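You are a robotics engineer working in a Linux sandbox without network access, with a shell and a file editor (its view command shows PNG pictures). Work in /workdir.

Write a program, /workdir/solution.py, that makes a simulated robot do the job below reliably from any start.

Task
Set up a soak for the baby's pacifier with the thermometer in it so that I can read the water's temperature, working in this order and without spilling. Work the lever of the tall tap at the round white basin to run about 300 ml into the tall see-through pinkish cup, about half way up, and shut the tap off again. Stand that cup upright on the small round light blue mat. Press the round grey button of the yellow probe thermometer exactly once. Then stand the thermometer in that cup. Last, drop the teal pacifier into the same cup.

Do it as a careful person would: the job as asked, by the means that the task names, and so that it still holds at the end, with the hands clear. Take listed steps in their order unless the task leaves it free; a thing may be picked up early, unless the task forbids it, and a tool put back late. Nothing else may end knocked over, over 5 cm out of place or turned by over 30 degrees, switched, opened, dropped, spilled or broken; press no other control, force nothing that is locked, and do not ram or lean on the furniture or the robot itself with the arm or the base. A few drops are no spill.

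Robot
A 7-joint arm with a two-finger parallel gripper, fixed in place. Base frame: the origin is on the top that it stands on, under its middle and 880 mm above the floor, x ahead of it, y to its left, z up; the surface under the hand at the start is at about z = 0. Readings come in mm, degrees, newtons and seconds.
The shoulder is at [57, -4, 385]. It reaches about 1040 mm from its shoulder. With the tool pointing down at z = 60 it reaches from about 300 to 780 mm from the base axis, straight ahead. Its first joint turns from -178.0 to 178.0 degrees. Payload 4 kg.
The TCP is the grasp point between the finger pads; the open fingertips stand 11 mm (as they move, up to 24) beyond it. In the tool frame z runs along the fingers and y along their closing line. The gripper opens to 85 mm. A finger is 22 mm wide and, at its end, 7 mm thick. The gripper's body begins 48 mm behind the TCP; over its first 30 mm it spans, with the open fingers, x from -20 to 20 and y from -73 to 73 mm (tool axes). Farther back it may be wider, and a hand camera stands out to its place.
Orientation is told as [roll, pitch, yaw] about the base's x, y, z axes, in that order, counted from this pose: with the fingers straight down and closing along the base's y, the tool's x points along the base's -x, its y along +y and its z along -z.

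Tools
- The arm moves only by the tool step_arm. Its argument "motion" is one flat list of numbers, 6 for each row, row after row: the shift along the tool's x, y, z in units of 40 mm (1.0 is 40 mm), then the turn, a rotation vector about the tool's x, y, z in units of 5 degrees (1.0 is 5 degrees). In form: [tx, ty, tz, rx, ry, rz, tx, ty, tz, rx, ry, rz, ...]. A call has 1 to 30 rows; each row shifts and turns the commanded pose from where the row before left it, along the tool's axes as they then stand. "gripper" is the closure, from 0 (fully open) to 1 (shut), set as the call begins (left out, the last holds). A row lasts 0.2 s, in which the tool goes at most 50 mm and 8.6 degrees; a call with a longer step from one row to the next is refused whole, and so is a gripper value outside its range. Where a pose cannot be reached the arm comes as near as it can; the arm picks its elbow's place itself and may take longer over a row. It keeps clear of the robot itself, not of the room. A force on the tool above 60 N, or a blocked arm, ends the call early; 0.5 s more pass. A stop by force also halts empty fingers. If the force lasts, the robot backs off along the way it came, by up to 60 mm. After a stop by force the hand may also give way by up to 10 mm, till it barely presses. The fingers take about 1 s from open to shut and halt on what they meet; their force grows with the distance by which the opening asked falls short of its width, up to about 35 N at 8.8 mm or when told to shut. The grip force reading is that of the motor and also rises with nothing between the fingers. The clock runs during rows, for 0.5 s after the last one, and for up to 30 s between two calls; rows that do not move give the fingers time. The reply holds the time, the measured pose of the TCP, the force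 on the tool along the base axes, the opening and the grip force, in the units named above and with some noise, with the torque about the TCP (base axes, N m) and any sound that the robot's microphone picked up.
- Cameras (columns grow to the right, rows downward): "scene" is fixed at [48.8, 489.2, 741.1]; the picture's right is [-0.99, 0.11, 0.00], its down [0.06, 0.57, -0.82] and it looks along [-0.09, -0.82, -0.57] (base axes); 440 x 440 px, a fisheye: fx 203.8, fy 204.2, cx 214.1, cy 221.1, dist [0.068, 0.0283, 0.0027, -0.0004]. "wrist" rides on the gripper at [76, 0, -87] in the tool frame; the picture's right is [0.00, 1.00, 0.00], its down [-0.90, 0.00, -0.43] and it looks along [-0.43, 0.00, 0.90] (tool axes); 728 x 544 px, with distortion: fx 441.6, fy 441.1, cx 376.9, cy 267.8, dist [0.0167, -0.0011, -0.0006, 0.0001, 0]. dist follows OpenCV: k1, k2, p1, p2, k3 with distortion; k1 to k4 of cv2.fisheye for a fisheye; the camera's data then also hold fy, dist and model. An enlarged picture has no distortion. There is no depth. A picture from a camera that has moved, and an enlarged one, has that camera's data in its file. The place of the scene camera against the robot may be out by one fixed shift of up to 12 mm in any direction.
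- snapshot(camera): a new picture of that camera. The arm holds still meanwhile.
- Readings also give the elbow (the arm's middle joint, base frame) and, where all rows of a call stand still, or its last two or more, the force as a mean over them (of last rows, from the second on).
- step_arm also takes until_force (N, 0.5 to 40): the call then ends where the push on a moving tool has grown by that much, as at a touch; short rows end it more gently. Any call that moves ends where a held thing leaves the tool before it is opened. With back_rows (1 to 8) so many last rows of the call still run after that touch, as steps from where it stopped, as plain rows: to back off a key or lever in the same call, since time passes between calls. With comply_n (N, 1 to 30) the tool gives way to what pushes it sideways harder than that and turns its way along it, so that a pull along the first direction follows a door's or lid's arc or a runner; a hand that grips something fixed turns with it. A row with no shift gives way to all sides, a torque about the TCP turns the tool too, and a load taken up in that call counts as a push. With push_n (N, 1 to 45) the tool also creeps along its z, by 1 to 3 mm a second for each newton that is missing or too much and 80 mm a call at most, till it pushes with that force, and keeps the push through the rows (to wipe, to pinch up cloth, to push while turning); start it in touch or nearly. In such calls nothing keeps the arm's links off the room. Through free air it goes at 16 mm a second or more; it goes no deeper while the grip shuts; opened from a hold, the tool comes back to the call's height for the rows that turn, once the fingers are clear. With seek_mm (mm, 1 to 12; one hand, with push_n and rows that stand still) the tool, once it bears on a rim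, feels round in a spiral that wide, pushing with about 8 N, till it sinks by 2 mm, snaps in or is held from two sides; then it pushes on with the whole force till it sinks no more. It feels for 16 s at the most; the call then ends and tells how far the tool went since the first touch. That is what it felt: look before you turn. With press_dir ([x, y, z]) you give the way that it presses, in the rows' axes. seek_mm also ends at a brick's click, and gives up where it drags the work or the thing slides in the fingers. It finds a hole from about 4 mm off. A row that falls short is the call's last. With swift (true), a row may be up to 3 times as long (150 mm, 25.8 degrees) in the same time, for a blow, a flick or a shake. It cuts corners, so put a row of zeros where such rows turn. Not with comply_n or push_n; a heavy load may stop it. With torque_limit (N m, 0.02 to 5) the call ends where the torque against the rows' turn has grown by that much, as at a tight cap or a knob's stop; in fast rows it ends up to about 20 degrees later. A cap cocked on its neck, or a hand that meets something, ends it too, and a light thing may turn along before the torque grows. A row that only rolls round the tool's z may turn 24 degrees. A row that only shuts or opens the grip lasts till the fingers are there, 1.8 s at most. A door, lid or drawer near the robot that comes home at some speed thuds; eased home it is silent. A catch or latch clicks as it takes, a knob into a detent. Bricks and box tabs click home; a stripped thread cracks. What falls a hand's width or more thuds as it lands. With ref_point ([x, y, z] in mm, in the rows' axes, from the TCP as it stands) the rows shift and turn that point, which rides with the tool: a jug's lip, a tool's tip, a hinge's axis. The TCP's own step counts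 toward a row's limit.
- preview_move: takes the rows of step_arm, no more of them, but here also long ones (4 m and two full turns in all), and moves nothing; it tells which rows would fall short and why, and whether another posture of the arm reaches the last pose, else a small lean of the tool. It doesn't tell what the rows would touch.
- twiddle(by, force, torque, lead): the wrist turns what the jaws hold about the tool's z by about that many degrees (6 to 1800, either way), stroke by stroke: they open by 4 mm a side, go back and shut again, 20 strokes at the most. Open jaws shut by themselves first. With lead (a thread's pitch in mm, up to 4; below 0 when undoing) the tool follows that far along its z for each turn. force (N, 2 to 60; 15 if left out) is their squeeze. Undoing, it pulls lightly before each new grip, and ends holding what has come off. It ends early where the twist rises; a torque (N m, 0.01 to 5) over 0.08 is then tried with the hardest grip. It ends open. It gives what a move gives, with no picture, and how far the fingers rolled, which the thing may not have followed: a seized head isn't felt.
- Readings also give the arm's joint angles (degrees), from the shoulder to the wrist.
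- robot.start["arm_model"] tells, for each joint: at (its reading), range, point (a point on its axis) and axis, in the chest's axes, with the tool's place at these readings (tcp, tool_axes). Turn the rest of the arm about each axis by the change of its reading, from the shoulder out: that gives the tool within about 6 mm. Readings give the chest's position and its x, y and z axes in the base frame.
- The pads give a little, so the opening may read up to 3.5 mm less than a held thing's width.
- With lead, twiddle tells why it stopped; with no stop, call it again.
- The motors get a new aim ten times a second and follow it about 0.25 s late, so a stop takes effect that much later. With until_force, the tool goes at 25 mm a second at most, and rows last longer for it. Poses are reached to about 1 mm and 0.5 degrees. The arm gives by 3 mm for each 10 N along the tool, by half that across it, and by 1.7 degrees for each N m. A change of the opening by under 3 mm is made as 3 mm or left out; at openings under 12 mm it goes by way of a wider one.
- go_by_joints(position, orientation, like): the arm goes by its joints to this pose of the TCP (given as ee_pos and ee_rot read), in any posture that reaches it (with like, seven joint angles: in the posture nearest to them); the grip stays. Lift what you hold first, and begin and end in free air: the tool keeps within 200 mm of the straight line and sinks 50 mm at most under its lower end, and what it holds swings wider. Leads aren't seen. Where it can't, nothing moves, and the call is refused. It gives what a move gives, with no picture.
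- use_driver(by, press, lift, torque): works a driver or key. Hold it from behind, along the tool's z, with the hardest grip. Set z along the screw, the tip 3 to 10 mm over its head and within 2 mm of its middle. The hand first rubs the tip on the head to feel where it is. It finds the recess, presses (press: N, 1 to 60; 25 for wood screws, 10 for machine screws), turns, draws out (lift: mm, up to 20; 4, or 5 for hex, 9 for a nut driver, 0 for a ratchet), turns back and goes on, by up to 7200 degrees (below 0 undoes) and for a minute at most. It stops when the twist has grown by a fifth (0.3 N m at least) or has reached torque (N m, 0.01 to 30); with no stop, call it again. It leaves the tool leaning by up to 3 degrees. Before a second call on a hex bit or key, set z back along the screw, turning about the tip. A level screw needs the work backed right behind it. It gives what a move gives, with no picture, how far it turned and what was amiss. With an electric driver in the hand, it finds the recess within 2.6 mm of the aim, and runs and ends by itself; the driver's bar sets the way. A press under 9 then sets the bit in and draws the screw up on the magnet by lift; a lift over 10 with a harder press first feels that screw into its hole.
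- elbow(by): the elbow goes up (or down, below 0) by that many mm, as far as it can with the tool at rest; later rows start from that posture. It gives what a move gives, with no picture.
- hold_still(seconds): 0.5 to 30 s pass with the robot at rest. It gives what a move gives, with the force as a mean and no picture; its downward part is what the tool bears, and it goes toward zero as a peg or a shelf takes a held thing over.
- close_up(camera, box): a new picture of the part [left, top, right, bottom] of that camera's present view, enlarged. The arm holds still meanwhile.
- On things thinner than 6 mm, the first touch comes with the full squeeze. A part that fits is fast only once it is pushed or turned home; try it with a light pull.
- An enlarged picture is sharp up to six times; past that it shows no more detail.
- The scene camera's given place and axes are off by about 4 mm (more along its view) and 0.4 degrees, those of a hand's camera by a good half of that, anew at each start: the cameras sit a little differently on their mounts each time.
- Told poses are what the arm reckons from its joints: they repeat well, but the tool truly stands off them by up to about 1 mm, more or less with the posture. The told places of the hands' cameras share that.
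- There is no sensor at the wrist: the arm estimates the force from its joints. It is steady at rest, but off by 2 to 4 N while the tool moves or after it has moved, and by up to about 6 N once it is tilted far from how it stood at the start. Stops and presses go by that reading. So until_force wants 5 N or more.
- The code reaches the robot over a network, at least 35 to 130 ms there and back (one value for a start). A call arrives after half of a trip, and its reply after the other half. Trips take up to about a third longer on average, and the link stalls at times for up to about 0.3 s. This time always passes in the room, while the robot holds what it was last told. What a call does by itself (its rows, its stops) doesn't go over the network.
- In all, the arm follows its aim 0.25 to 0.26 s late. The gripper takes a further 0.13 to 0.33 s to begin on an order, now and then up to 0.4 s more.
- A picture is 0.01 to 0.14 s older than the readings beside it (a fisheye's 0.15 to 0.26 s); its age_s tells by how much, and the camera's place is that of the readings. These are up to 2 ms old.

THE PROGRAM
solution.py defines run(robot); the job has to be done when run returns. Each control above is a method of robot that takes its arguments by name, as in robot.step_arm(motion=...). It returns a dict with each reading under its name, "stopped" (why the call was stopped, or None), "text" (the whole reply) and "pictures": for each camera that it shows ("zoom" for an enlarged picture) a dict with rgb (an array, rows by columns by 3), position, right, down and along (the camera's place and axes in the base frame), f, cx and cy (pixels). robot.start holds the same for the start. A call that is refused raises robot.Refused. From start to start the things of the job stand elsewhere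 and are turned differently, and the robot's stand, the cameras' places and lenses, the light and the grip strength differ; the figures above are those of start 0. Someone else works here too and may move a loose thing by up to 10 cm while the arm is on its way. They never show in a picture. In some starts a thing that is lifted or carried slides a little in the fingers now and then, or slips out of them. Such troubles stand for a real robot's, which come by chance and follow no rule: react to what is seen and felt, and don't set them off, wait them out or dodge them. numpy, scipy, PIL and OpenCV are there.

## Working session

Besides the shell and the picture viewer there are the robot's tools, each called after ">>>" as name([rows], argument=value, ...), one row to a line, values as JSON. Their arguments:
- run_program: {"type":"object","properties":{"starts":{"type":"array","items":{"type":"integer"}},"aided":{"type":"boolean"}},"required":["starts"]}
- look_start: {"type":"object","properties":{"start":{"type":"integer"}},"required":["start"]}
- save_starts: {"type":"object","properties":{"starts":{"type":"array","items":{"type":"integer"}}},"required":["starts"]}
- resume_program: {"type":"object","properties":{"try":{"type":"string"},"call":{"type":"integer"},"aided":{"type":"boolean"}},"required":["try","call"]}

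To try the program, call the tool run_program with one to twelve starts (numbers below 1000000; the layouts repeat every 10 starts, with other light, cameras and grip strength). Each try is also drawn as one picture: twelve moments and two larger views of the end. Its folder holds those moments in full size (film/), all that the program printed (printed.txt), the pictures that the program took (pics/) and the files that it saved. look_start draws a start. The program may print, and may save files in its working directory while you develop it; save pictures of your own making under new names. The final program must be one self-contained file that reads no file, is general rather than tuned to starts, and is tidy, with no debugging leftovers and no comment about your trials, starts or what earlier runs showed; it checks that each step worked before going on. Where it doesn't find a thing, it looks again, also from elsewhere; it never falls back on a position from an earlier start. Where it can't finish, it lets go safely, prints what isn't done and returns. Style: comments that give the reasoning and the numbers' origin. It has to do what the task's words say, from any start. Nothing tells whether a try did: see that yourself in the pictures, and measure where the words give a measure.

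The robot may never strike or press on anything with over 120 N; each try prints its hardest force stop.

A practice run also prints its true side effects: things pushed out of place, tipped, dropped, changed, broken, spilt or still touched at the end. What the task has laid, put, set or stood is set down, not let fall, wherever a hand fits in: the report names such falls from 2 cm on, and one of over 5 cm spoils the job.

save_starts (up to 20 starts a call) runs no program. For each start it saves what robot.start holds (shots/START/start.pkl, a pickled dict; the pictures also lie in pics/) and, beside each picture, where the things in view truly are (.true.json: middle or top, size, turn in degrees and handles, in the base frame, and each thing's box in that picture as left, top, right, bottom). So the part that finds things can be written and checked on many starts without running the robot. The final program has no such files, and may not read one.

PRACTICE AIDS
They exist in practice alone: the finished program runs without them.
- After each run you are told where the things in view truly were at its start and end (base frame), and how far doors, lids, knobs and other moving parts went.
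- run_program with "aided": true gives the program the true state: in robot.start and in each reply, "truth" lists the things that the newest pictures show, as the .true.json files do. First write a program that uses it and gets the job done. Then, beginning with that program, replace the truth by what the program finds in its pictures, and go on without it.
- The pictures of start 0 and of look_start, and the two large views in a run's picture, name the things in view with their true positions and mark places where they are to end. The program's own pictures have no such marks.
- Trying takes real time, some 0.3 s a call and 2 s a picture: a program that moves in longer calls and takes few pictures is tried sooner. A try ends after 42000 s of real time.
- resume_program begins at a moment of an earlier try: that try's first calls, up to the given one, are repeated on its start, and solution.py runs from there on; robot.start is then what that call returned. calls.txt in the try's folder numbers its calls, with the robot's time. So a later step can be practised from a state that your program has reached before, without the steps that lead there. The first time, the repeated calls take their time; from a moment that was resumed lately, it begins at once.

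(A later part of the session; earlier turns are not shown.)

```bash
cd /workdir && cat mk.sh && wc -l src/*.py && cat src/a_base.py src/b_arm.py
```

```text
#!/bin/bash
cd /workdir
cat src/[a-x]_*.py > solution.py
if [ "$1" != "final" ]; then cat dev/dbg.py >> solution.py; fi
python -m py_compile solution.py && wc -l solution.py
  177 src/a_base.py
  442 src/b_arm.py
  113 src/c_view.py
  394 src/d_find.py
  184 src/e_grips.py
  577 src/f_job.py
 1887 total
"""Fill the cup at the tap, stand it on the mat, and put the thermometer and the pacifier in.

Everything is found with the wrist camera, by laying the known outline of a thing over the
picture. Free moves are checked against a model of the arm and of what was seen on the counter.
Lengths are in mm and angles in degrees, in the robot's base frame unless said otherwise.
"""
import itertools
from collections import namedtuple

import cv2
import numpy as np
from scipy import ndimage
from scipy.interpolate import interp1d
from scipy.spatial import cKDTree
from scipy.spatial.transform import Rotation, Slerp

UP = np.array([0.0, 0.0, 1.0])
TOOL_DOWN = np.diag([-1.0, 1.0, -1.0])   # the pose from which roll, pitch and yaw are counted
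CAMERA_AT = np.array([76.0, 0.0, -87.0])  # wrist camera in the tool frame, from the data sheet
CAMERA_DIP = 25.5                         # it looks this far in toward the fingers
FULL_OPENING = 85.0

# Shapes of the things, as measured in wrist pictures.
CUP_HEIGHT, CUP_FOOT_R, CUP_RIM_R = 135.0, 36.0, 49.5
CUP_WALL, CUP_FLOOR = 1.5, 3.0
MAT_R, MAT_HEIGHT = 46.0, 4.0
BULB_R, BULB_HEIGHT = 8.5, 26.0  # the pacifier's teat, when it stands on its shield
SHIELD_RADII, SHIELD_HEIGHT = np.array([20.0, 14.5, 0.0]), 7.0  # the ring adds 19 across it
# The thermometer in its own frame: from its middle, x toward the tip and z out of the display.
BODY_ENDS, BODY_HALF_WIDTH, BODY_HALF_THICKNESS = (-85.0, -5.0), 14.0, 7.0
TIP = np.array([85.0, 0.0, 0.0])
BUTTON, BUTTON_R, DISPLAY = np.array([-73.0, 0.0, 11.0]), 6.0, np.array([-31.0, 0.0, 8.0])
GRIP_AT = -70.0  # held near its end, it reaches the cup's floor with the fingers above the rim
BASIN_R, BASIN_HEIGHT, BASIN_FLOOR = 195.0, 111.0, 12.0
DRAIN_R, DRAIN_HEIGHT = 20.0, 10.0
# Radius and height, up the basin's inside and down its outside.
BASIN_PROFILE = [(0, 8), (105, 8), (150, 40), (178, 85), (184, 111), (195, 111), (181, 55), (145, 15)]

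# The tap in the basin's frame: origin under the drain, x along the wall (away from the lever's
# side), y away from the wall. Each tube is a centre line and a radius.
TAP_TUBES = [
    ([(0, -250, 20), (0, -250, 158)], 20.0),
    ([(0, -250, 170), (0, -250, 345)], 10.5),
    ([(0, -228, 379), (0, -175, 401.5)], 10.5),
    ([(0, -145, 401.5), (0, -92, 379)], 10.5),
    ([(0, -70, 355), (0, -70, 332)], 10.5),
]
# The stream falls 70 from the drain, but a cup right there would have its foot on the basin's slope.
FILLING_PLACE = np.array([0.0, -59.0, BASIN_FLOOR])
# The lever is a pin that stands on its pivot when shut, and opens by tipping toward y.
LEVER_PIVOT, LEVER_PIN, LEVER_R = np.array([-35.0, -250.0, 135.0]), np.array([-4.5, 0.0, 89.0]), 5.5
WALL_Y = -385.0  # the front of the plugs in the wall
SHELVES = ((-np.inf, -np.inf, 455.0), (-335.0, -222.0, np.inf))  # opposite corners, basin's frame
ROBOT_FOOT = ((-np.inf, -130.0, -np.inf), (120.0, 215.0, 100.0))  # the same, in the base frame


class Failed(Exception):
    """A step of the job has gone wrong."""


class NoWay(Failed):
    """No move to where the arm should go is both in reach and clear."""


# ---------------------------------------------------------------- geometry

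def heading(azimuth):
    """Level unit vector(s) at an azimuth."""
    a = np.radians(azimuth)
    return np.stack([np.cos(a), np.sin(a), np.zeros_like(a)], axis=-1)


def azimuth_of(v):
    return float(np.degrees(np.arctan2(v[1], v[0])))


def turn(axis, angle):
    return Rotation.from_rotvec(np.asarray(axis, float) * angle, degrees=True).as_matrix()


def tool_axes(azimuth, tilt, lean=0.0):
    """Tool pointing `tilt` from straight down toward `azimuth`, the camera on that side.

    `lean` then rolls it about the level line toward the azimuth.
    """
    ahead, t = heading(azimuth), np.radians(tilt)
    z = np.sin(t) * ahead - np.cos(t) * UP
    x = np.cos(t) * ahead + np.sin(t) * UP
    return turn(ahead, lean) @ np.column_stack([x, np.cross(z, x), z])


def camera_pose(target, azimuth, slant, distance):
    """Tool pose whose camera looks at `target` toward `azimuth`, `slant` from straight down.

    The target shows 8 degrees above the picture's middle, as the fingers fill its lower part.
    """
    axes = tool_axes(azimuth, slant + CAMERA_DIP - 8)
    eye = target - distance * tool_axes(azimuth, slant)[:, 2]
    return eye - axes @ CAMERA_AT, axes


def at_height(p, z):
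    return np.array([p[0], p[1], z], float)


def level_distance(a, b):
    return np.linalg.norm((np.asarray(a) - np.asarray(b))[..., :2], axis=-1)


def box_distance(points, box):
    return np.linalg.norm(points - np.clip(points, *box), axis=-1)


def polyline(corners, step):
    """Points about `step` apart along straight pieces."""
    corners = np.asarray(corners, float)
    return np.vstack([np.linspace(a, b, int(np.linalg.norm(b - a) / step) + 2)
                      for a, b in zip(corners, corners[1:])])


def lathe(profile, step=7.0):
    """Points on the surface that a (radius, height) profile sweeps about the z axis."""
    return np.vstack([r * heading(np.linspace(0, 360, int(2 * np.pi * r / step) + 1,
                                              endpoint=False)) + z * UP
                      for r, z in polyline(profile, step)])


def cup_radius(height):
    return CUP_FOOT_R + (CUP_RIM_R - CUP_FOOT_R) * height / CUP_HEIGHT


def water_volume(level):
    """Millilitres in the cup when the water stands `level` above its foot (a cone's frustum)."""
    r0, r1 = cup_radius(CUP_FLOOR) - CUP_WALL, cup_radius(level) - CUP_WALL
    return np.pi * (level - CUP_FLOOR) * (r0 * r0 + r0 * r1 + r1 * r1) / 3000.0


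class Basin:
    """The basin's frame: where its drain is and which way the counter runs."""

    def __init__(self, x, y, azimuth):
        self.origin, self.azimuth = np.array([x, y, 0.0]), float(azimuth)
        self.axes = turn(UP, azimuth)

    def to_base(self, p):
        return np.asarray(p, float) @ self.axes.T + self.origin

    def from_base(self, p):
        return (np.asarray(p, float) - self.origin) @ self.axes

    def holds(self, place):
        return level_distance(place, self.origin) < BASIN_R - CUP_RIM_R

    def beside(self, foot, gap):
        """`foot`; or, where a cup there would be within `gap` of the rim, the nearest place farther out."""
        least = 0.0 if self.holds(foot) else BASIN_R + cup_radius(BASIN_HEIGHT) + gap
        return foot + heading(azimuth_of(foot - self.origin)) * max(least - level_distance(foot, self.origin), 0)


def finger_reach(opening):
    """How far the fingertips stand beyond the TCP: 11 mm open and 24 mm shut, along an arc."""
    return 24.0 - 13.0 * (opening / FULL_OPENING) ** 2.5


def hand_spheres(opening):
    """Spheres (x, y, z, radius; tool frame) that cover fingers, knuckles, body and cameras."""
    tip, half = finger_reach(opening), opening / 2
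    knuckle = 42.0 + 10.0 * opening / FULL_OPENING  # the hand is 127 wide shut and 146 open
    one_side = [(x, half + 5, tip - back, 7) for x in (-5, 5) for back in (6, 18, 31)]
    one_side += [(0, half + 12, tip - 46, 15), (0, (half + 12 + knuckle) / 2, tip - 58, 19),
                 (0, knuckle, -66, 22), (0, 22, -68, 22), (55, 28, -160, 25)]
    one_side += [(-44, 11, z, 14) for z in (-93, -112)]  # the box on the hand's back
    middle = [(0, 0, -105, 40), (0, 0, -140, 44), (78, 0, -98, 25), (50, 0, -115, 15),
              (60, 0, -160, 25)]
    one_side = np.array(one_side, float)
    return np.vstack([one_side, one_side * [1, -1, 1, 1], middle])


# ---------------------------------------------------------------- the arm and its surroundings

NO_LOAD = np.zeros((0, 4))
UPPER_ARM, FOREARM = 420.8, 314.3  # between the joints' axes in the arm's model
STRETCH = UPPER_ARM + FOREARM


def tightness(gaps):
    """The cost of passing close to something: what was seen may be a few mm off."""
    return np.maximum(25 - gaps, 0) ** 2 / 10


def strain(stretch):
    """The cost of reaching far: with the elbow bent by under 40 degrees the shoulder sags and lags."""
    return np.maximum(stretch - STRETCH * np.cos(np.radians(40 / 2)), 0) / 3


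class Kinematics:
    """The arm's model, for many postures (rows of seven joint angles) at once."""

    def __init__(self, start):
        model, chest = start["arm_model"], np.array(start["chest axes"]).T
        origin = np.array(start["chest position"])
        self.home = np.array(model["at"])
        self.low, self.high = np.array(model["range"]).T
        self.points = np.array(model["point"]) @ chest.T + origin
        self.axes = np.array(model["axis"]) @ chest.T
        self.axes /= np.linalg.norm(self.axes, axis=1, keepdims=True)
        self.tcp = chest @ model["tcp"] + origin
        self.tool = Rotation.from_matrix(chest @ np.array(model["tool_axes"]).T).as_matrix()

    def forward(self, q):
        """TCP, tool axes, and a point and direction of each joint's axis."""
        angles = np.radians(q - self.home)
        rot, shift = np.tile(np.eye(3), (len(q), 1, 1)), np.zeros((len(q), 3))
        points, axes = [], []
        for point, axis, angle in zip(self.points, self.axes, angles.T):
            points.append(rot @ point + shift)
            axes.append(rot @ axis)
            rot = rot @ Rotation.from_rotvec(np.outer(angle, axis)).as_matrix()
            shift = points[-1] - rot @ point
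        return rot @ self.tcp + shift, rot @ self.tool, np.stack(points, 1), np.stack(axes, 1)

    def solve(self, q, position, axes, steps, tidy=0.0):
        """Move postures to a pose by the least joint motion, which is also what step_arm does.

        `tidy` draws the spare freedom toward an elbow on top and a wrist in mid range.
        Returns the postures and whether each arrived, 2 degrees inside the joints' ranges.
        """
        arm = 300.0  # weighs a shift against a turn
        for step in range(steps + 1):
            tcp, tool, points, joints = self.forward(q)
            twist = Rotation.from_matrix(axes @ tool.transpose(0, 2, 1)).as_rotvec()
            error = np.hstack([(position - tcp) / arm, twist])
            if step == steps:
                return q, np.linalg.norm(error, axis=1) < 0.006
            moves = np.concatenate([np.cross(joints, tcp[:, None] - points) / arm, joints], 2)
            inverse = moves @ np.linalg.inv(moves.transpose(0, 2, 1) @ moves + 1e-3 * np.eye(6))
            change = np.degrees(inverse @ error[..., None])[..., 0]
            if step < steps - 6:
                pull = -tidy * (q * [0, 0, 1, 0, 0.3, 0, 0.3])[..., None]
                change += (pull - inverse @ (moves.transpose(0, 2, 1) @ pull))[..., 0]
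            change /= np.maximum(1, np.abs(change).max(axis=1, keepdims=True) / 20)
            q = np.clip(q + change, self.low + 2, self.high - 2)

    def spheres(self, q, hand):
        """Centres (postures x spheres x 3) and radii that cover the hand and the arm's links."""
        tcp, tool, points, _ = self.forward(q)
        centres = [tcp[:, None] + hand[:, :3] @ tool.transpose(0, 2, 1)]
        radii = [hand[:, 3]]
        for inner, outer, count, radius in ((5, 6, 5, 46), (3, 5, 7, 49), (2, 3, 4, 56)):
            share = np.linspace(0, 0.85, count)[:, None]
            centres.append(points[:, [inner]] * (1 - share) + points[:, [outer]] * share)
            radii.append(np.full(count, radius))
        return np.concatenate(centres, 1), np.concatenate(radii)


class Room:
    """What the arm has to keep clear of: the counter, the wall, and named clouds of points."""

    FAR = 60.0  # gaps wider than this all count the same
    LOW = 42.0  # false matches on flat things reach about this high

    def __init__(self):
        self.basin, self.clouds = None, {}
        self.edges = np.zeros((0, 3))  # what stereo has shown of the things on the counter
        self.floor = 260.0             # till then, the hand stays above any bottle or toothbrush

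    def set(self, name, points):
        self.clouds[name] = cKDTree(points)

    def forget(self, name):
        self.clouds.pop(name, None)

    def set_basin(self, basin):
        self.basin = basin
        self.set("basin", basin.to_base(lathe(BASIN_PROFILE)))
        line = polyline([p for corners, _ in TAP_TUBES for p in corners], 6.0)
        radius = np.where(line[:, 2] < 170, 20.0, 11.0)[:, None]
        self.set("tap", basin.to_base(np.vstack(
            [line + radius * d for d in np.vstack([np.eye(3), -np.eye(3)])])))
        self.set("lever", basin.to_base(polyline([LEVER_PIVOT, LEVER_PIVOT + LEVER_PIN], 6)))

    def add_edges(self, points):
        """Take in edge points, without those of basin, tap, wall and robot, whose shape is known."""
        local = self.basin.from_base(points)
        new = ((level_distance(local, [0, 0, 0]) > BASIN_R + 12) & (local[:, 1] > WALL_Y + 20)
               & (level_distance(local, LEVER_PIVOT + [25, 0, 0]) > 50)
               & (box_distance(points * [1, 1, 0], ROBOT_FOOT) > 15))
        self.keep_edges(np.vstack([self.edges, points[new]]))

    def set_thing(self, name, points):
        """One of the job's things is kept track of by name, so its edges are not clutter."""
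        self.set(name, points)
        own = ((cKDTree(points[:, :2]).query(self.edges[:, :2])[0] < 14)
               & (self.edges[:, 2] < max(1.3 * points[:, 2].max(), self.LOW)))
        self.keep_edges(self.edges[~own])

    def forget_low_edges(self, place):
        self.keep_edges(self.edges[(level_distance(self.edges, place) > 120) | (self.edges[:, 2] > self.LOW)])

    def keep_edges(self, points):
        """Keep the highest edge in each 5 mm square, and count all under it as solid."""
        points = points[np.argsort(-points[:, 2])]
        self.edges = points[np.unique(np.round(points[:, :2] / 5), axis=0, return_index=True)[1]]
        solid = np.vstack([self.edges - depth * UP for depth in range(0, 280, 8)])
        self.set("clutter", solid[solid[:, 2] > 0])

    def crowded(self, place):
        """Whether something higher than the fingers are long stands within a hand's width of a place."""
        return np.any((level_distance(self.edges, place) < 150) & (self.edges[:, 2] > 60))

    def highest_near(self, places, radius):
        """For each place, the top of what stands within `radius`. The tap is passed under, not over."""
        points = np.vstack([tree.data for name, tree in self.clouds.items() if name not in ("tap", "lever")])
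        return np.array([points[level_distance(points, p) < radius, 2].max(initial=0) for p in places])

    def hides(self, place, eyes, ignore):
        """For each eye, whether something reaches into its view of the 25 mm round a place."""
< truncated lines 331-383 >
...             *Rotation.from_matrix(axes.T @ next_axes).as_rotvec(degrees=True) / 5])
            p, axes = next_p, next_axes
        for first in range(0, len(rows), 30):
            reply = self.take(self.robot.step_arm(motion=np.ravel(rows[first:first + 30]).tolist(), **options))
            if reply["stopped"]:
                return reply["stopped"]
        return None

    def steps_along(self, way, speed, smooth):
        """Poses 0.2 s apart on straight lines through a way's poses; if `smooth`, slow at start and end."""
        points = np.array([self.position] + [p for p, _ in way])
        turns = Rotation.from_matrix([self.axes] + [axes for _, axes in way])
        # A degree of turn counts as 6 mm, so that both limits of a row are met at about 240 mm/s.
        lengths = np.maximum(np.linalg.norm(np.diff(points, axis=0), axis=1),
                             6 * np.degrees((turns[1:] * turns[:-1].inv()).magnitude()))
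        marks = np.r_[0, np.cumsum(np.maximum(lengths, 0.01))]
        count = int(marks[-1] * (np.pi / 2 if smooth else 1) / (0.2 * speed)) + 1
        shares = np.arange(1, count + 1) / count
        steps = marks[-1] * ((1 - np.cos(np.pi * shares)) / 2 if smooth else shares)
        return list(zip(interp1d(marks, points, axis=0)(steps), Slerp(marks, turns)(steps).as_matrix()))

    def glide(self, way, speed):
        """A move through a way's poses that has to arrive."""
        stopped = self.follow(self.steps_along(way, speed, smooth=True))
        if stopped or np.linalg.norm(self.position - way[-1][0]) > 12:
            raise Failed(f"the arm did not get to {np.round(way[-1][0])} ({stopped or 'out of reach'})")

    def move(self, position, axes=None, speed=200.0):
        self.glide([(position, self.axes if axes is None else axes)], speed)

    def feel(self, position, axes=None, speed=25.0, force=6.0):
        """A slow straight move that ends at a touch. Returns whether it touched."""
        poses = self.steps_along([(position, self.axes if axes is None else axes)], speed, smooth=False)
        return self.follow(poses, until_force=force) is not None

    def hand(self, opening=None, load=None):
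        return np.vstack([hand_spheres(self.opening if opening is None else opening),
                          self.load if load is None else load])

    def gaps(self, q, ignore=(), **hand):
        hand = self.hand(**hand)
        centres, radii = self.model.spheres(q, hand)
        # The robot's foot and its column, 55 mm round the first joint, are in the hand's way only.
        near, first_joint = centres[:, :len(hand)], self.model.points[0]
        column = box_distance(near, [at_height(first_joint, z) for z in (0, self.model.points[1][2])]) - 55
        own = (np.minimum(column, box_distance(near, ROBOT_FOOT)) - hand[:, 3]).min(axis=1)
        return np.minimum(own, self.room.gaps(centres, radii, ignore))

    def trace(self, q, ways):
        """Postures along straight moves through each way's poses, and which ways can be done."""
        postures, done = [q], np.ones(len(q), bool)
        for leg in range(len(ways[0])):
            p0, axes0 = self.model.forward(q)[:2]
            p1, axes1 = (np.array([way[leg][k] for way in ways]) for k in (0, 1))
            twist = Rotation.from_matrix(axes1 @ axes0.transpose(0, 2, 1)).as_rotvec()
            count = int(max(np.linalg.norm(p1 - p0, axis=1).max() / 25, np.abs(twist).max() / 0.1)) + 1
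            for s in np.arange(1, count + 1) / count:
                axes = Rotation.from_rotvec(s * twist).as_matrix() @ axes0
                q, arrived = self.model.solve(q, p0 + s * (p1 - p0), axes, 5)
                postures.append(q)
                done &= arrived
        return np.stack(postures, 1), done

    def doubt(self, ways):
        """The cost of ending like a way that has failed: within 60 mm and 45 degrees of it."""
        places, turns = np.array([way[-1][0] for way in ways]), Rotation.from_matrix([way[-1][1] for way in ways])
        cost = np.zeros(len(ways))
        for place, axes in self.failed_goals:
            angles = np.degrees((turns * Rotation.from_matrix(axes).inv()).magnitude())
            cost += np.maximum(45 - angles, 0) * (np.linalg.norm(places - place, axis=1) < 60)
        return cost

    def shortlist(self, ways, costs, gap, ignore=(), **hand):
        """Numbers of the most promising ways, judged quickly by hand and forearm with the elbow on top."""
        hand, model = self.hand(**hand), self.model
        p, axes = (np.array([[pose[k] for pose in way] for way in ways]) for k in (0, 1))
        wrist = p + axes @ model.tool.T @ (model.points[5] - model.tcp)
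        stretch = np.linalg.norm(model.points[1] - wrist, axis=2, keepdims=True)
        inward = (model.points[1] - wrist) / stretch
        upward = (UP - inward * inward[..., 2:]) / np.sqrt(1 - inward[..., 2:] ** 2)
        cosine = np.clip((FOREARM ** 2 + stretch ** 2 - UPPER_ARM ** 2) / (2 * FOREARM * stretch), -1, 1)
        to_elbow = cosine * inward + np.sqrt(1 - cosine ** 2) * upward
        forearm = wrist[:, :, None] + to_elbow[:, :, None] * np.arange(0, 250, 50)[:, None]
        centres = np.concatenate([p[:, :, None] + hand[:, :3] @ np.swapaxes(axes, -1, -2), forearm], axis=2)
        radii = np.tile(np.r_[hand[:, 3], np.full(5, 42)], p.shape[1])
        gaps = self.room.gaps(centres.reshape(len(ways), -1, 3), radii, ignore)
        stretch = stretch.max(axis=(1, 2))
        cost = np.array(costs) + tightness(gaps) + strain(stretch)
        return [i for i in np.argsort(cost) if gaps[i] > gap - 3 and stretch[i] < STRETCH + 5][:120]

    def postures_for(self, ways, numbers):
        """Distinct postures at the first poses of the ways with these numbers, and each one's number."""
        # Seeds: elbow on top with the wrist rolled to either side, and the present posture.
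        wrists = ((0, 30, 0), (0, 30, 120), (0, 30, -120), (80, -30, 60), (-80, -30, -60))
        seeds = np.array([[[azimuth_of(ways[i][0][0]), 45, 0, 95, *wrist] for wrist in wrists] + [self.joints]
                          for i in numbers]).reshape(-1, 7)
        index = np.repeat(numbers, len(wrists) + 1)
        p, axes = (np.array([ways[i][0][k] for i in index]) for k in (0, 1))
        q, arrived = self.model.solve(seeds, p, axes, 40, tidy=0.2)
        # The elbow stays on top and ahead, away from the shelves and from the camera's pole.
        arrived &= (q[:, 1] > -3) & (np.abs(q[:, 2]) < 45)
        _, distinct = np.unique(np.c_[index, np.round(q / 15)][arrived], axis=0, return_index=True)
        return q[arrived][distinct], index[arrived][distinct]

    def rank(self, q, index, ways, costs, gap=3.0, **check):
        """Of postures and their ways (lists of poses), those in reach and clear, the best first."""
        if len(q):
            postures, done = self.trace(q, [ways[i] for i in index])
            postures, index = postures[done], index[done]
        if not len(index):
            return []
        gaps = self.gaps(postures.reshape(-1, 7), **check).reshape(len(index), -1).min(axis=1)
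        spare = np.minimum(postures - self.model.low, self.model.high - postures).min(axis=(1, 2))
        # A point of cost stands for about 10 degrees of joint travel. An untwisted arm is
        # preferred, as it leaves room for the straight moves that follow.
        stretch = STRETCH * np.cos(np.radians(postures[..., 3].min(axis=1) / 2))
        cost = (np.array(costs)[index] + tightness(gaps) + strain(stretch) + np.maximum(12 - spare, 0)
                + np.abs(postures[:, 0] - self.joints).max(axis=1) / 10
                + np.abs(postures[:, 0, [2, 4]]).sum(axis=1) / 15)
        return [(index[i], postures[i, 0]) for i in np.argsort(cost) if gaps[i] >= gap]

    def route(self, start, goal):
        """Postures that lead on to `goal` by clear straight lines in joint space, or None."""
        ends = np.array([start, goal])
        end_points, end_gaps = self.model.forward(ends)[0], self.gaps(ends)

        def clear(q):
            # The gap may be as narrow as it is at either end, but has to widen from there to 30.
            away = np.linalg.norm(self.model.forward(q)[0][:, None] - end_points, axis=2)
            return self.gaps(q) >= np.minimum((end_gaps - 4 + away / 10).min(axis=1), 30)

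        def leg_clear(a, b):  # steps of 2 degrees are 25 mm at the hand
            return clear(np.linspace(a, b, int(np.abs(b - a).max() / 2) + 2)).all()

        if leg_clear(*ends):
            return [goal]
        for spread in (10, 20, 35):
            share = self.random.uniform(0.1, 0.9, (60, 1))
            vias = start + share * (goal - start) + self.random.normal(0, spread, (60, 7))
            vias[:, 1] -= spread  # a more upright upper arm lifts the hand
            vias = np.clip(vias, self.model.low + 5, self.model.high - 5)
            vias = vias[clear(vias) & (vias[:, 1] > -3)]
            for via in sorted(vias, key=lambda via: np.linalg.norm(via - ends, axis=1).sum()):
                if leg_clear(start, via) and leg_clear(via, goal):
                    return [via, goal]
        return None

    def route_by_way_back(self, goal):
        """From a tight corner, the one way out may be the one by which the arm came in."""
        gaps = self.gaps(polyline([self.joints] + self.way_back, 2))
        onward = gaps.min() > min(gaps[0] - 4, 10) and self.route(self.way_back[-1], goal)
        return self.way_back + onward if onward else None

    def swing(self, goal):
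        """Go to a posture along the straight line in joint space.

        go_by_joints takes no arc that sinks 50 mm or bulges 200 mm, and with a load it refuses
        some others too. All of those go in two halves.
        """
        tcp, axes = self.model.forward(np.linspace(self.joints, goal, 9))[:2]
        bulge = np.linalg.norm(tcp - np.linspace(tcp[0], tcp[-1], 9), axis=1).max()
        if bulge < 150 and tcp[:, 2].min() > min(tcp[0, 2], tcp[-1, 2]) - 35:
            angles = Rotation.from_matrix(axes[-1] @ TOOL_DOWN).as_euler("xyz", degrees=True)
            try:
                self.take(self.robot.go_by_joints(
                    position=tcp[-1].tolist(), orientation=angles.tolist(), like=goal.tolist()))
            except self.robot.Refused:
                if np.abs(goal - self.joints).max() < 12:
                    raise
            else:
                if self.reply["stopped"]:
                    raise Failed(f"the arm was stopped on its way ({self.reply['stopped']})")
                return
        self.swing((self.joints + goal) / 2)
        self.swing(goal)

    def free_air_near(self, q, gap, **check):
        """A posture with room to swing in, one straight and clear move from `q`: upward and maybe aside."""
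        if self.gaps(q[None])[0] >= 35:
            return q
        p, axes = (part[0] for part in self.model.forward(q[None])[:2])
        sideways = np.vstack([np.zeros(3)] + [d * heading(np.arange(0, 360, 45)) for d in (25, 60, 120)])
        offsets = np.vstack([sideways + height * UP for height in (50, 100, 150)])
        postures, done = self.trace(np.tile(q, (len(offsets), 1)), [[(p + o, axes)] for o in offsets])
        gaps = self.gaps(postures.reshape(-1, 7), **check).reshape(len(offsets), -1).min(axis=1)
        cost = tightness(gaps) + tightness(self.gaps(postures[:, -1]) - 8) + np.linalg.norm(offsets, axis=1) / 50
        cost[~done | (gaps < gap)] = np.inf
        return postures[np.argmin(cost), -1] if np.isfinite(cost.min()) else q

    def reach(self, ways, costs, purpose, gap=3.0, **check):
        """Go to the first pose of the best way that can be got to, and return that way's number."""
        opening = self.opening if len(self.load) else check.get("opening", self.opening)
        if opening < self.opening - 3:  # the hand travels as narrow as it can
            self.grip(opening)
        costs = costs + self.doubt(ways)
        numbers = self.shortlist(ways, costs, min(gap, 3), **check)
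        ranked = self.rank(*self.postures_for(ways, numbers), ways, costs, gap, **check) if numbers else []
        for number, posture in ranked[:8]:
            entry = self.free_air_near(posture, min(gap, 3), **check)
            route = self.route(self.joints, entry) or self.route_by_way_back(entry)
            if route is None:
                continue
            self.goal, self.way_back = ways[number][-1], route[-2::-1] + [self.joints]
            try:
                for goal in route:
                    self.swing(goal)
            except self.robot.Refused:
                continue
            self.entry = self.position, self.axes
            if opening > self.opening + 3:
                self.grip(opening)
            if np.linalg.norm(self.position - ways[number][0][0]) > 3 and self.feel(*ways[number][0], force=10):
                self.move(*self.entry)
                raise Failed(f"the hand met something on its way to {purpose}")
            return number
        raise NoWay(f"the arm has no clear way to {purpose}")

    def choose(self, ways, costs, purpose, **check):
        """The best way that straight moves can follow from here. These keep a held cup upright."""
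        postures = np.tile(self.joints, (len(ways), 1))
        ranked = self.rank(postures, np.arange(len(ways)), ways, costs + self.doubt(ways), **check)
        if not ranked:
            raise NoWay(f"the arm has no clear way to {purpose}")
        self.goal = ways[ranked[0][0]][-1]
        return ways[ranked[0][0]]

    def aim(self, target, distance, slant=10.0, azimuth=None, offsets=((0, 0, 0),)):
        """Point the camera at `target`, about as asked. Returns the poses for the offsets."""
        azimuth = azimuth_of(target) if azimuth is None else azimuth
        changes = list(itertools.product((0, -20, 20, -45, 45), (0, 12, -12, 25, -25, -36),
                                         (0, 60, 130)))
        poses = [camera_pose(target, azimuth + a, slant + s, distance + d) for a, s, d in changes]
        ways = [[(p + offset, axes) for offset in offsets] for p, axes in poses]
        costs = [abs(a) / 4 + abs(s) / 1.5 + d / 6 for a, s, d in changes]
        opening = self.opening if len(self.load) else FULL_OPENING  # open fingers hide the least
        return ways[self.reach(ways, costs, f"look at {np.round(target)}", gap=20, opening=opening)]

    def look_at(self, target, distance, slant=10.0, azimuth=None):
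        self.aim(target, distance, slant, azimuth)
        return self.look()

    def look_from_above(self, target, distance, azimuths, spread):
        """Pictures from over a target: one from `spread` toward each azimuth, or for None from the middle."""
        offsets = [np.zeros(3) if a is None else spread * heading(a) for a in azimuths]
        views = []
        for pose in self.aim(target, distance, offsets=offsets):
            if views:
                self.move(*pose)
            views.append(self.look())
        return views
```

```bash
cd /workdir && cat src/f_job.py | head -420
```

```text
# ---------------------------------------------------------------- the job

# For each loose thing: its finder, the score that counts as found (other things in this room score
# less), its shape, the distance and slant of a close look, the opening asked for to hold it, and the
# openings that show it is held. Only the cup needs the whole squeeze; 4 or 5 mm short gives about 18 N.
# Fingers that stop at 24 cannot pinch the thermometer's button (18 with the body) if it rolls between them.
Thing = namedtuple("Thing", "find enough points distance slant asked widths")
THINGS = {
    "cup": Thing(find_cup, 0.52, CUP_POINTS, 360, 25, 0, (3, 18)),
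    "mat": Thing(find_mat, 0.42, lathe([(0, 0), (MAT_R, 0)]), 330, 15, None, None),
    "thermometer": Thing(find_thermometer, 0.53, THERMOMETER_POINTS, 280, 5, 24, (26, 33)),
    "pacifier": Thing(find_pacifier, 0.5, PACIFIER_POINTS, 300, 10, 7, (9, 22)),
}
# Middles of pictures (basin's frame) that together cover the counter between the basin and the robot.
COUNTER_PARTS = [(-270, -120, 0), (-200, 200, 0), (-500, 110, 0)]
MORE_PARTS = [(-170, -220, 0), (-600, 220, 0), (-380, -200, 0), (-60, 120, 0), (-620, -20, 0), (-330, 60, 0)]

WANTED_ML, CLOSE_ENOUGH_ML = 300.0, 22.0
TAP_ANGLE, USUAL_FLOW = 12.0, 18.0  # a gentle stream, and about how many ml a second that gives
TAP_RAMP = 1.3                      # seconds' worth of water that runs while opening and shutting
ON_MAT, STILL_ON_MAT = 8.0, 14.0    # the mat is 10 wider than the cup's foot; a look may be 5 off
ATTEMPTS = 6                        # at each step of the job


class Job:
    def __init__(self, robot):
        self.robot, self.room = robot, Room()
        self.arm = Arm(robot, self.room)
        self.seen = {}         # name: the newest Sighting
        self.view = None       # the picture of the newest Sighting
        self.holding = None    # the name of what is in the hand, and the way by which it was taken
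        self.way_out = []      # poses that lead back into free air
        self.lever = None      # the shut lever, as last seen
        self.tap_open = False  # until a picture has shown the lever shut again
        self.expected_ml = 0   # the water last seen in the cup, and what should have run since
        self.pressed = False

    # ------------------------------------------------------------ looking

    def survey(self):
        """Find the basin from high up, then learn what stands on the counter."""
        arm, room = self.arm, self.room
        views = [View(self.robot.start["pictures"]["wrist"], arm)]
        ahead = azimuth_of(arm.position - arm.model.points[1])
        for side in (0, -50, 50, -100, 100):
            try:  # upper arm upright and hand straight down: the highest view there is
                arm.swing(np.array([ahead + side, -3, 0, 85, 0, 83, np.copysign(160, arm.joints[6])]))
            except self.robot.Refused:
                continue
            views.append(arm.look())
            drain = find_drain(views[-1])
            if drain.score < 0.65:
                continue
            views.append(arm.look_at(drain.place + 200 * UP, 560, 38))
            arm.camera_shift = camera_shift(views, arm)[0]
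            view = arm.look()
            drain = find_drain(view)
            basin, score = find_basin(view, drain.place)
            if drain.score > 0.65 and score > 0.5:
                break
        else:
            raise Failed("the basin and its tap were not found")
        room.set_basin(basin)
        beside = arm.look_at(basin.to_base([0, -160, 240]), 450, 50, basin.azimuth - 50)
        room.set_basin(fit_basin([view, beside], [*basin.origin[:2], basin.azimuth], [5, 5, 1.5])[0])
        for part in COUNTER_PARTS:
            self.scan(room.basin.to_base(part), 540, THINGS)
        room.floor = 0.0

    def scan(self, target, distance, wanted=()):
        """Learn from five pictures what stands round a target, and keep the best sight of each wanted thing."""
        views = self.arm.look_from_above(target, distance, (None, 0, 90, 180, 270), 45)
        self.room.add_edges(edge_points([views[i] for i in (0, 1, 3, 2, 4)]))
        for name, view in itertools.product(wanted, views[:3]):
            sighting = THINGS[name].find(view)
            if sighting.score > (self.seen[name].score if name in self.seen else THINGS[name].enough):
                self.seen[name] = sighting
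        for name, sighting in self.seen.items():
            self.note(name, sighting)

    def note(self, name, sighting):
        if name == "cup":
            on_mat = "mat" in self.seen and level_distance(sighting.place, self.seen["mat"].place) < 30
            ground = BASIN_FLOOR if self.room.basin.holds(sighting.place) else MAT_HEIGHT * on_mat
            sighting = sighting._replace(place=at_height(sighting.place, ground))
        self.seen[name] = sighting
        self.room.set_thing(name, sighting.place + THINGS[name].points @ turn(UP, sighting.angle).T)
        return sighting

    def spot(self, name, view, near=None):
        """The thing as this picture shows it, or None."""
        sighting = THINGS[name].find(view, near)
        expected = near is not None and level_distance(sighting.place, near) < 20  # then less proof will do
        if sighting.score < THINGS[name].enough * (0.8 if expected else 1.0):
            return None
        self.view = view
        return self.note(name, sighting)

    def look_closely(self, name):
        """Look where the thing last was; if it does not show, from either side and farther off."""
        thing, last = THINGS[name], self.seen[name].place
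        middle = last + thing.points[:, 2].mean() * UP
        # In the basin the tap is in the way from above, and the water's level shows best aslant.
        slant = 45 if self.room.basin.holds(last) else thing.slant
        for side, farther in ((0, 0), (50, 90), (-50, 90)):
            try:
                view = self.arm.look_at(middle, thing.distance + farther, slant, azimuth_of(last) + side)
            except NoWay:
                continue
            if self.spot(name, view, last):
                return self.seen[name]
        return None

    def locate(self, name):
        """Where the thing is now. Someone may have moved it, so the whole counter is searched if need be."""
        if name in self.seen and self.look_closely(name):
            return self.seen[name]
        for side, part in itertools.product((0, -40), COUNTER_PARTS + MORE_PARTS):
            middle = self.room.basin.to_base(part)
            try:
                view = self.arm.look_at(middle, 480, 5, azimuth_of(middle) + side)
            except NoWay:
                continue
            if self.spot(name, view) and self.look_closely(name):
                return self.seen[name]
        raise Failed(f"the {name} was not found")

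    def coloured_in_cup(self, colours, heights):
        """Points of the largest thing in the cup with one of the colours, by two pictures; or None."""
        foot = self.seen["cup"].place
        views = self.arm.look_from_above(foot + 100 * UP, 300, azimuth_of(foot) + np.array([90, -90]), 60)
        lumps = [lump for colour in colours for lump in coloured_lumps(views, colour, foot, heights)]
        for lump in sorted(lumps, key=len, reverse=True):
            middle = np.median(lump, axis=0) - foot
            # The smallest thing, the teat, fills about 100 points.
            if len(lump) >= 50 and np.hypot(*middle[:2]) < cup_radius(middle[2]) - 5:
                return lump
        return None

    def thermometer_in_cup(self):
        """Points of the yellow body where it stands in the cup, or None if it does not."""
        body = self.coloured_in_cup([body_yellow], (80, 185))
        if body is not None:
            self.seen.pop("thermometer", None)
            self.room.set("thermometer", body)
        return body

    def pacifier_in_cup(self):
        return self.coloured_in_cup([shield_teal, teat_cream], (0, CUP_HEIGHT)) is not None

    # ------------------------------------------------------------ taking and letting go

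    def come_over(self, name, ways_to, opening):
        """Bring the open hand to the start of a way to a thing. Returns the way, refitted by a look from there."""
        arm, room, before = self.arm, self.room, None
        check = dict(opening=opening, ignore=(name, "counter"))
        for _ in range(4):
            first = self.locate(name)
            if room.crowded(first.place):  # from farther off, tall things hide their own far sides
                self.scan(first.place, 380)
            ways, costs = ways_to(first)
            eyes = np.array([p + axes @ CAMERA_AT for (p, axes), *_ in ways])
            costs = costs + 10 * room.hides(first.place, eyes, check["ignore"])
            try:
                chosen = arm.reach(ways, costs, f"the {name}", **check)
            except NoWay:  # low edges may be false and the hand's spheres are 5 too wide, so feel the way
                room.forget_low_edges(first.place)
                chosen = arm.reach(ways, costs, f"the {name}", gap=-5, **check)
            self.way_out = [arm.entry]
            # A thing that does not show from here, but twice from farther off in one place, is just hidden.
            stayed = before is not None and level_distance(first.place, before.place) < 4
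            second = self.spot(name, arm.look(), first.place) or (first if stayed else None)
            if second:
                way = ways_to(second)[0][chosen]
                if np.linalg.norm(way[0][0] - ways[chosen][0][0]) < 8:  # else its clearance is in doubt
                    arm.move(*way[0])
                    self.way_out = [way[0], arm.entry]
                    return way
            self.back_out()
            before = first
        raise Failed(f"the {name} was never where it had just been seen")

    def back_out(self, speed=150.0):
        while self.way_out:
            pose = self.way_out.pop(0)
            if np.linalg.norm(pose[0] - self.arm.position) > 5:
                self.arm.move(*pose, speed=speed)

    def has_hold(self, name):
        low, high = THINGS[name].widths
        return low < self.arm.opening < high

    def take(self, name, ways_to, opening):
        """Close the hand on a thing. Returns the thing's place and axes in the tool frame."""
        arm = self.arm
        way = self.come_over(name, ways_to, opening)
        if arm.feel(*way[-1], force=8) and np.linalg.norm(arm.position - way[-1][0]) > 4:
            raise Failed(f"the fingers met something on their way to the {name}")
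        arm.grip(THINGS[name].asked)
        if not self.has_hold(name):
            width = arm.opening
            arm.grip(opening)
            raise Failed(f"the fingers closed to {width:.0f} mm, so not on the {name}")
        self.holding = name, way, opening
        thing = self.seen[name]
        held = arm.axes.T @ (thing.place - arm.position), arm.axes.T @ turn(UP, thing.angle)
        points = held[0] + THINGS[name].points @ held[1].T
        points = points[np.unique(np.round(points / 16), axis=0, return_index=True)[1]]
        arm.load = np.c_[points, np.full(len(points), 5.0)]
        self.room.forget(name)
        return held

    def check_hold(self):
        if not self.has_hold(self.holding[0]):
            raise Failed(f"the {self.holding[0]} has slipped out of the fingers")

    def release(self, way_out):
        self.arm.grip(self.holding[2])
        self.holding, self.arm.load, self.way_out = None, NO_LOAD, way_out
        self.back_out()

    def set_down(self, pose):
        """Lower what is held till it bears. If that is early, a second touch has to confirm it."""
        arm = self.arm
        for _ in range(4):
            height = arm.position[2]
            touched = arm.feel(*lifted(pose, -10), speed=15, force=6)
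            self.check_hold()
            if touched and (arm.position[2] < pose[0][2] + 3 or height - arm.position[2] < 2):
                return
            if not touched:
                break
        raise Failed(f"the {self.holding[0]} did not come to stand where it should")

    def put_back(self):
        """Lay what is held where it was taken from."""
        arm, (name, way, _) = self.arm, self.holding
        self.back_out()
        if name == "cup":
            return self.carry_cup(self.seen["cup"].place)
        arm.reach([way], [0], f"put the {name} back", gap=-20, load=NO_LOAD)
        arm.feel(*way[-1])
        self.release([way[0], arm.entry])

    def recover(self):
        """After a failure: put back what is still held, get into free air, and see that the tap is shut."""
        arm = self.arm
        arm.failed_goals += [arm.goal] if arm.goal else []
        if self.holding:
            name = self.holding[0]
            try:
                arm.grip(THINGS[name].asked)
                self.check_hold()
                self.put_back()
            except Failed:
                under = self.held_cup()[0] if name == "cup" else arm.position
                self.seen[name] = self.seen[name]._replace(place=at_height(under, self.seen[name].place[2]))
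                if self.holding and self.has_hold(name):  # no way back, so straight down till it bears
                    self.way_out = [(arm.position, arm.axes)]
                    arm.feel(at_height(arm.position, 20))
                    arm.grip(self.holding[2])
                if name == "cup":  # straight up, till the fingers are well above its rim
                    self.way_out = [(at_height(arm.position, max(arm.position[2], 210)), arm.axes)]
            self.holding, arm.load = None, NO_LOAD
            self.note(name, self.seen[name])
        self.back_out()
        self.make_sure_tap_is_shut()

    # ------------------------------------------------------------ the cup

    def held_cup(self):
        """The held cup's foot if it hangs as it was meant to, and the azimuth of the grip."""
        grip, axes = cup_grip(np.zeros(3), 0)
        turned = self.arm.axes @ axes.T
        return self.arm.position - turned @ grip, azimuth_of(turned[:, 0])

    def carry_cup(self, goal):
        """Carry the held cup, upright, to stand at `goal`; or as near to that as the basin's rim allows."""
        arm, basin = self.arm, self.room.basin
        stand, near = basin.beside(goal, 2), basin.beside(goal, 16)
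        ways, costs = ways_to_carry(*self.held_cup(), near, self.room)
        *way, (low, axes) = arm.choose(ways, costs, "carry the cup")
        if way:
            arm.glide(way, speed=150)
            self.check_hold()
        self.way_out = way[-1:]
        # The pinch may turn the cup toward the fingers' line, and they then close further. For each mm that
        # they are under 10.8 apart, its foot has swung about 7 mm ahead. It also hangs 3 mm to the left.
        facing = self.held_cup()[1]
        low = low - 7 * np.clip(10.8 - arm.opening, 0, 3.5) * heading(facing) - 3 * heading(facing + 90)
        if arm.feel(low, axes, force=8):
            raise Failed("the cup met something on its way down")
        inward = stand - near
        if inward.any() and arm.feel(low + inward, speed=10):  # the rim is nearer than it looked
            inward = at_height(arm.position - low, 0) - 4 * heading(azimuth_of(inward))
            arm.move(low + inward)
        self.set_down((low + inward - 25 * UP, axes))
        self.note("cup", Sighting(near + inward, 1.0))
        self.release([lifted((arm.position, axes), 75)])

    def move_cup(self, goal):
        arm = self.arm
        self.take("cup", ways_to_cup, 38)
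        if "thermometer" not in self.seen:  # it stands in the cup and goes along
            self.room.forget("thermometer")
        foot, up = self.seen["cup"].place, lifted((arm.position, arm.axes), 25)
        self.way_out = [up, (up[0] + self.room.basin.beside(foot, 16) - foot, up[1])]
        self.back_out(speed=60)
        self.check_hold()
        self.carry_cup(goal)

    def cup_under_spout(self):
        """See that the cup stands where the stream falls, well clear of its wall."""
        goal = self.room.basin.to_base(FILLING_PLACE)
        for _ in range(4):
            if "cup" in self.seen and not self.room.basin.holds(self.seen["cup"].place):
                self.move_cup(goal)
            elif level_distance(self.locate("cup").place, goal) < 15:
                return self.seen["cup"].place
            else:
                self.move_cup(goal)
        raise Failed("the cup does not stay under the spout")

    def mat_under_cup(self):
        """The mat if it shows under or beside the cup, else None. From above the cup hides it."""
        foot = self.locate("cup").place
        mat = find_mat_under(self.view, foot)
        for side in (30, -30):
            if mat.score < 0.55:
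                mat = find_mat_under(self.arm.look_at(foot + 40 * UP, 380, 45, azimuth_of(foot) + side), foot)
        return self.note("mat", mat) if mat.score >= 0.55 else None

    def off_mat(self):
        """How far the cup is from its best place on the mat."""
        cup, mat = self.seen["cup"].place, self.seen["mat"].place
        return min(level_distance(cup, mat), 2 + level_distance(cup, self.room.basin.beside(mat, 0)))

    def cup_on_mat(self, within):
        """See that the cup stands `within` so much of the mat's middle."""
        for _ in range(4):
            mat = None if self.room.basin.holds(self.seen["cup"].place) else self.mat_under_cup()
            if mat and self.off_mat() < within:
                return
            self.move_cup((mat or self.locate("mat")).place)
        raise Failed("the cup does not stay on the mat")

    def cup_still_on_mat(self):
        """The cup's foot, by a fresh look."""
        foot = self.locate("cup").place
        if self.off_mat() > STILL_ON_MAT:
            raise Failed("the cup has left the mat")
        return foot

    # ------------------------------------------------------------ the tap

    def see_lever(self, widest):
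        """The lever as a picture from here shows it, or None if that is more open than `widest`."""
        lever = find_lever(self.arm.look(), self.room.basin)
        return lever if lever.score > 0.5 and lever.angle < widest else None

    def work_lever(self, seconds):
        """Take the lever, hold it open for some seconds (if any), and press it shut."""
        arm, basin = self.arm, self.room.basin
        ways, costs = ways_to_lever(self.lever or Sighting(basin.to_base(LEVER_PIVOT), 0.0), basin)
        chosen = arm.reach(ways, costs, "the lever", opening=42, ignore=("lever",))
        self.way_out = [arm.entry]
        if self.tap_open:
            arm.grip(70)  # wide enough to catch a lever that was left open
        else:  # its angle reads up to 3 degrees off, but by the same from the same pose
            self.lever = self.see_lever(4.5)
            if self.lever is None:
                raise Failed("the lever was not seen shut")
        before, grip = ways_to_lever(self.lever, basin)[0][chosen]
        arm.move(*before)
        self.way_out = [before, arm.entry]
        if arm.feel(*grip, force=10):
            raise Failed("the fingers met something on their way to the lever")
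        self.tap_open, angle = True, TAP_ANGLE if seconds else 0.0
        arm.grip(6)

        def poses(first, last, rows):
            return [swung(grip, self.lever.place, -basin.axes[:, 0], a) for a in np.linspace(first, last, rows + 1)]

        try:
            if not 8 < arm.opening < 16:
                raise Failed(f"the fingers closed to {arm.opening:.0f} mm, so not on the lever")
            self.expected_ml += seconds * USUAL_FLOW
            if seconds and not arm.follow(poses(0, angle, 3)[1:], start=grip):
                arm.take(self.robot.hold_still(seconds=max(seconds - TAP_RAMP, 0.5)))
        finally:
            # Aiming 2.5 degrees past upright takes up the give of the arm and the pads.
            shutting = poses(angle, -2.5, 4)
            arm.follow(shutting[1:], start=shutting[0])
            arm.grip(42)
        arm.move(*self.way_out.pop(0))
        # A lever that has been pressed home a second time need only look shut within that error.
        self.tap_open = self.see_lever(self.lever.angle + 1.5 if seconds else 4.5) is None
        self.back_out()

    def make_sure_tap_is_shut(self):
        for _ in range(2):
            if self.tap_open:
                self.work_lever(0)
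        if self.tap_open:
            raise Failed("the tap may not be shut")

    def water_in_cup(self):
        level, score = water_level(self.view, self.seen["cup"].place)
        if score < 0.45:  # an empty cup scores about 0.2, water about 0.8
            return 0.0
        self.expected_ml = water_volume(level)
        return self.expected_ml

    def fill_cup(self):
        """The hand cannot watch the cup from the lever, so the water is run in timed parts and measured."""
        self.cup_under_spout()
        volume, flow = self.water_in_cup(), None
        if not volume and self.expected_ml > 0.6 * WANTED_ML:
            raise Failed("no water shows in the cup, and more might make it run over")
```

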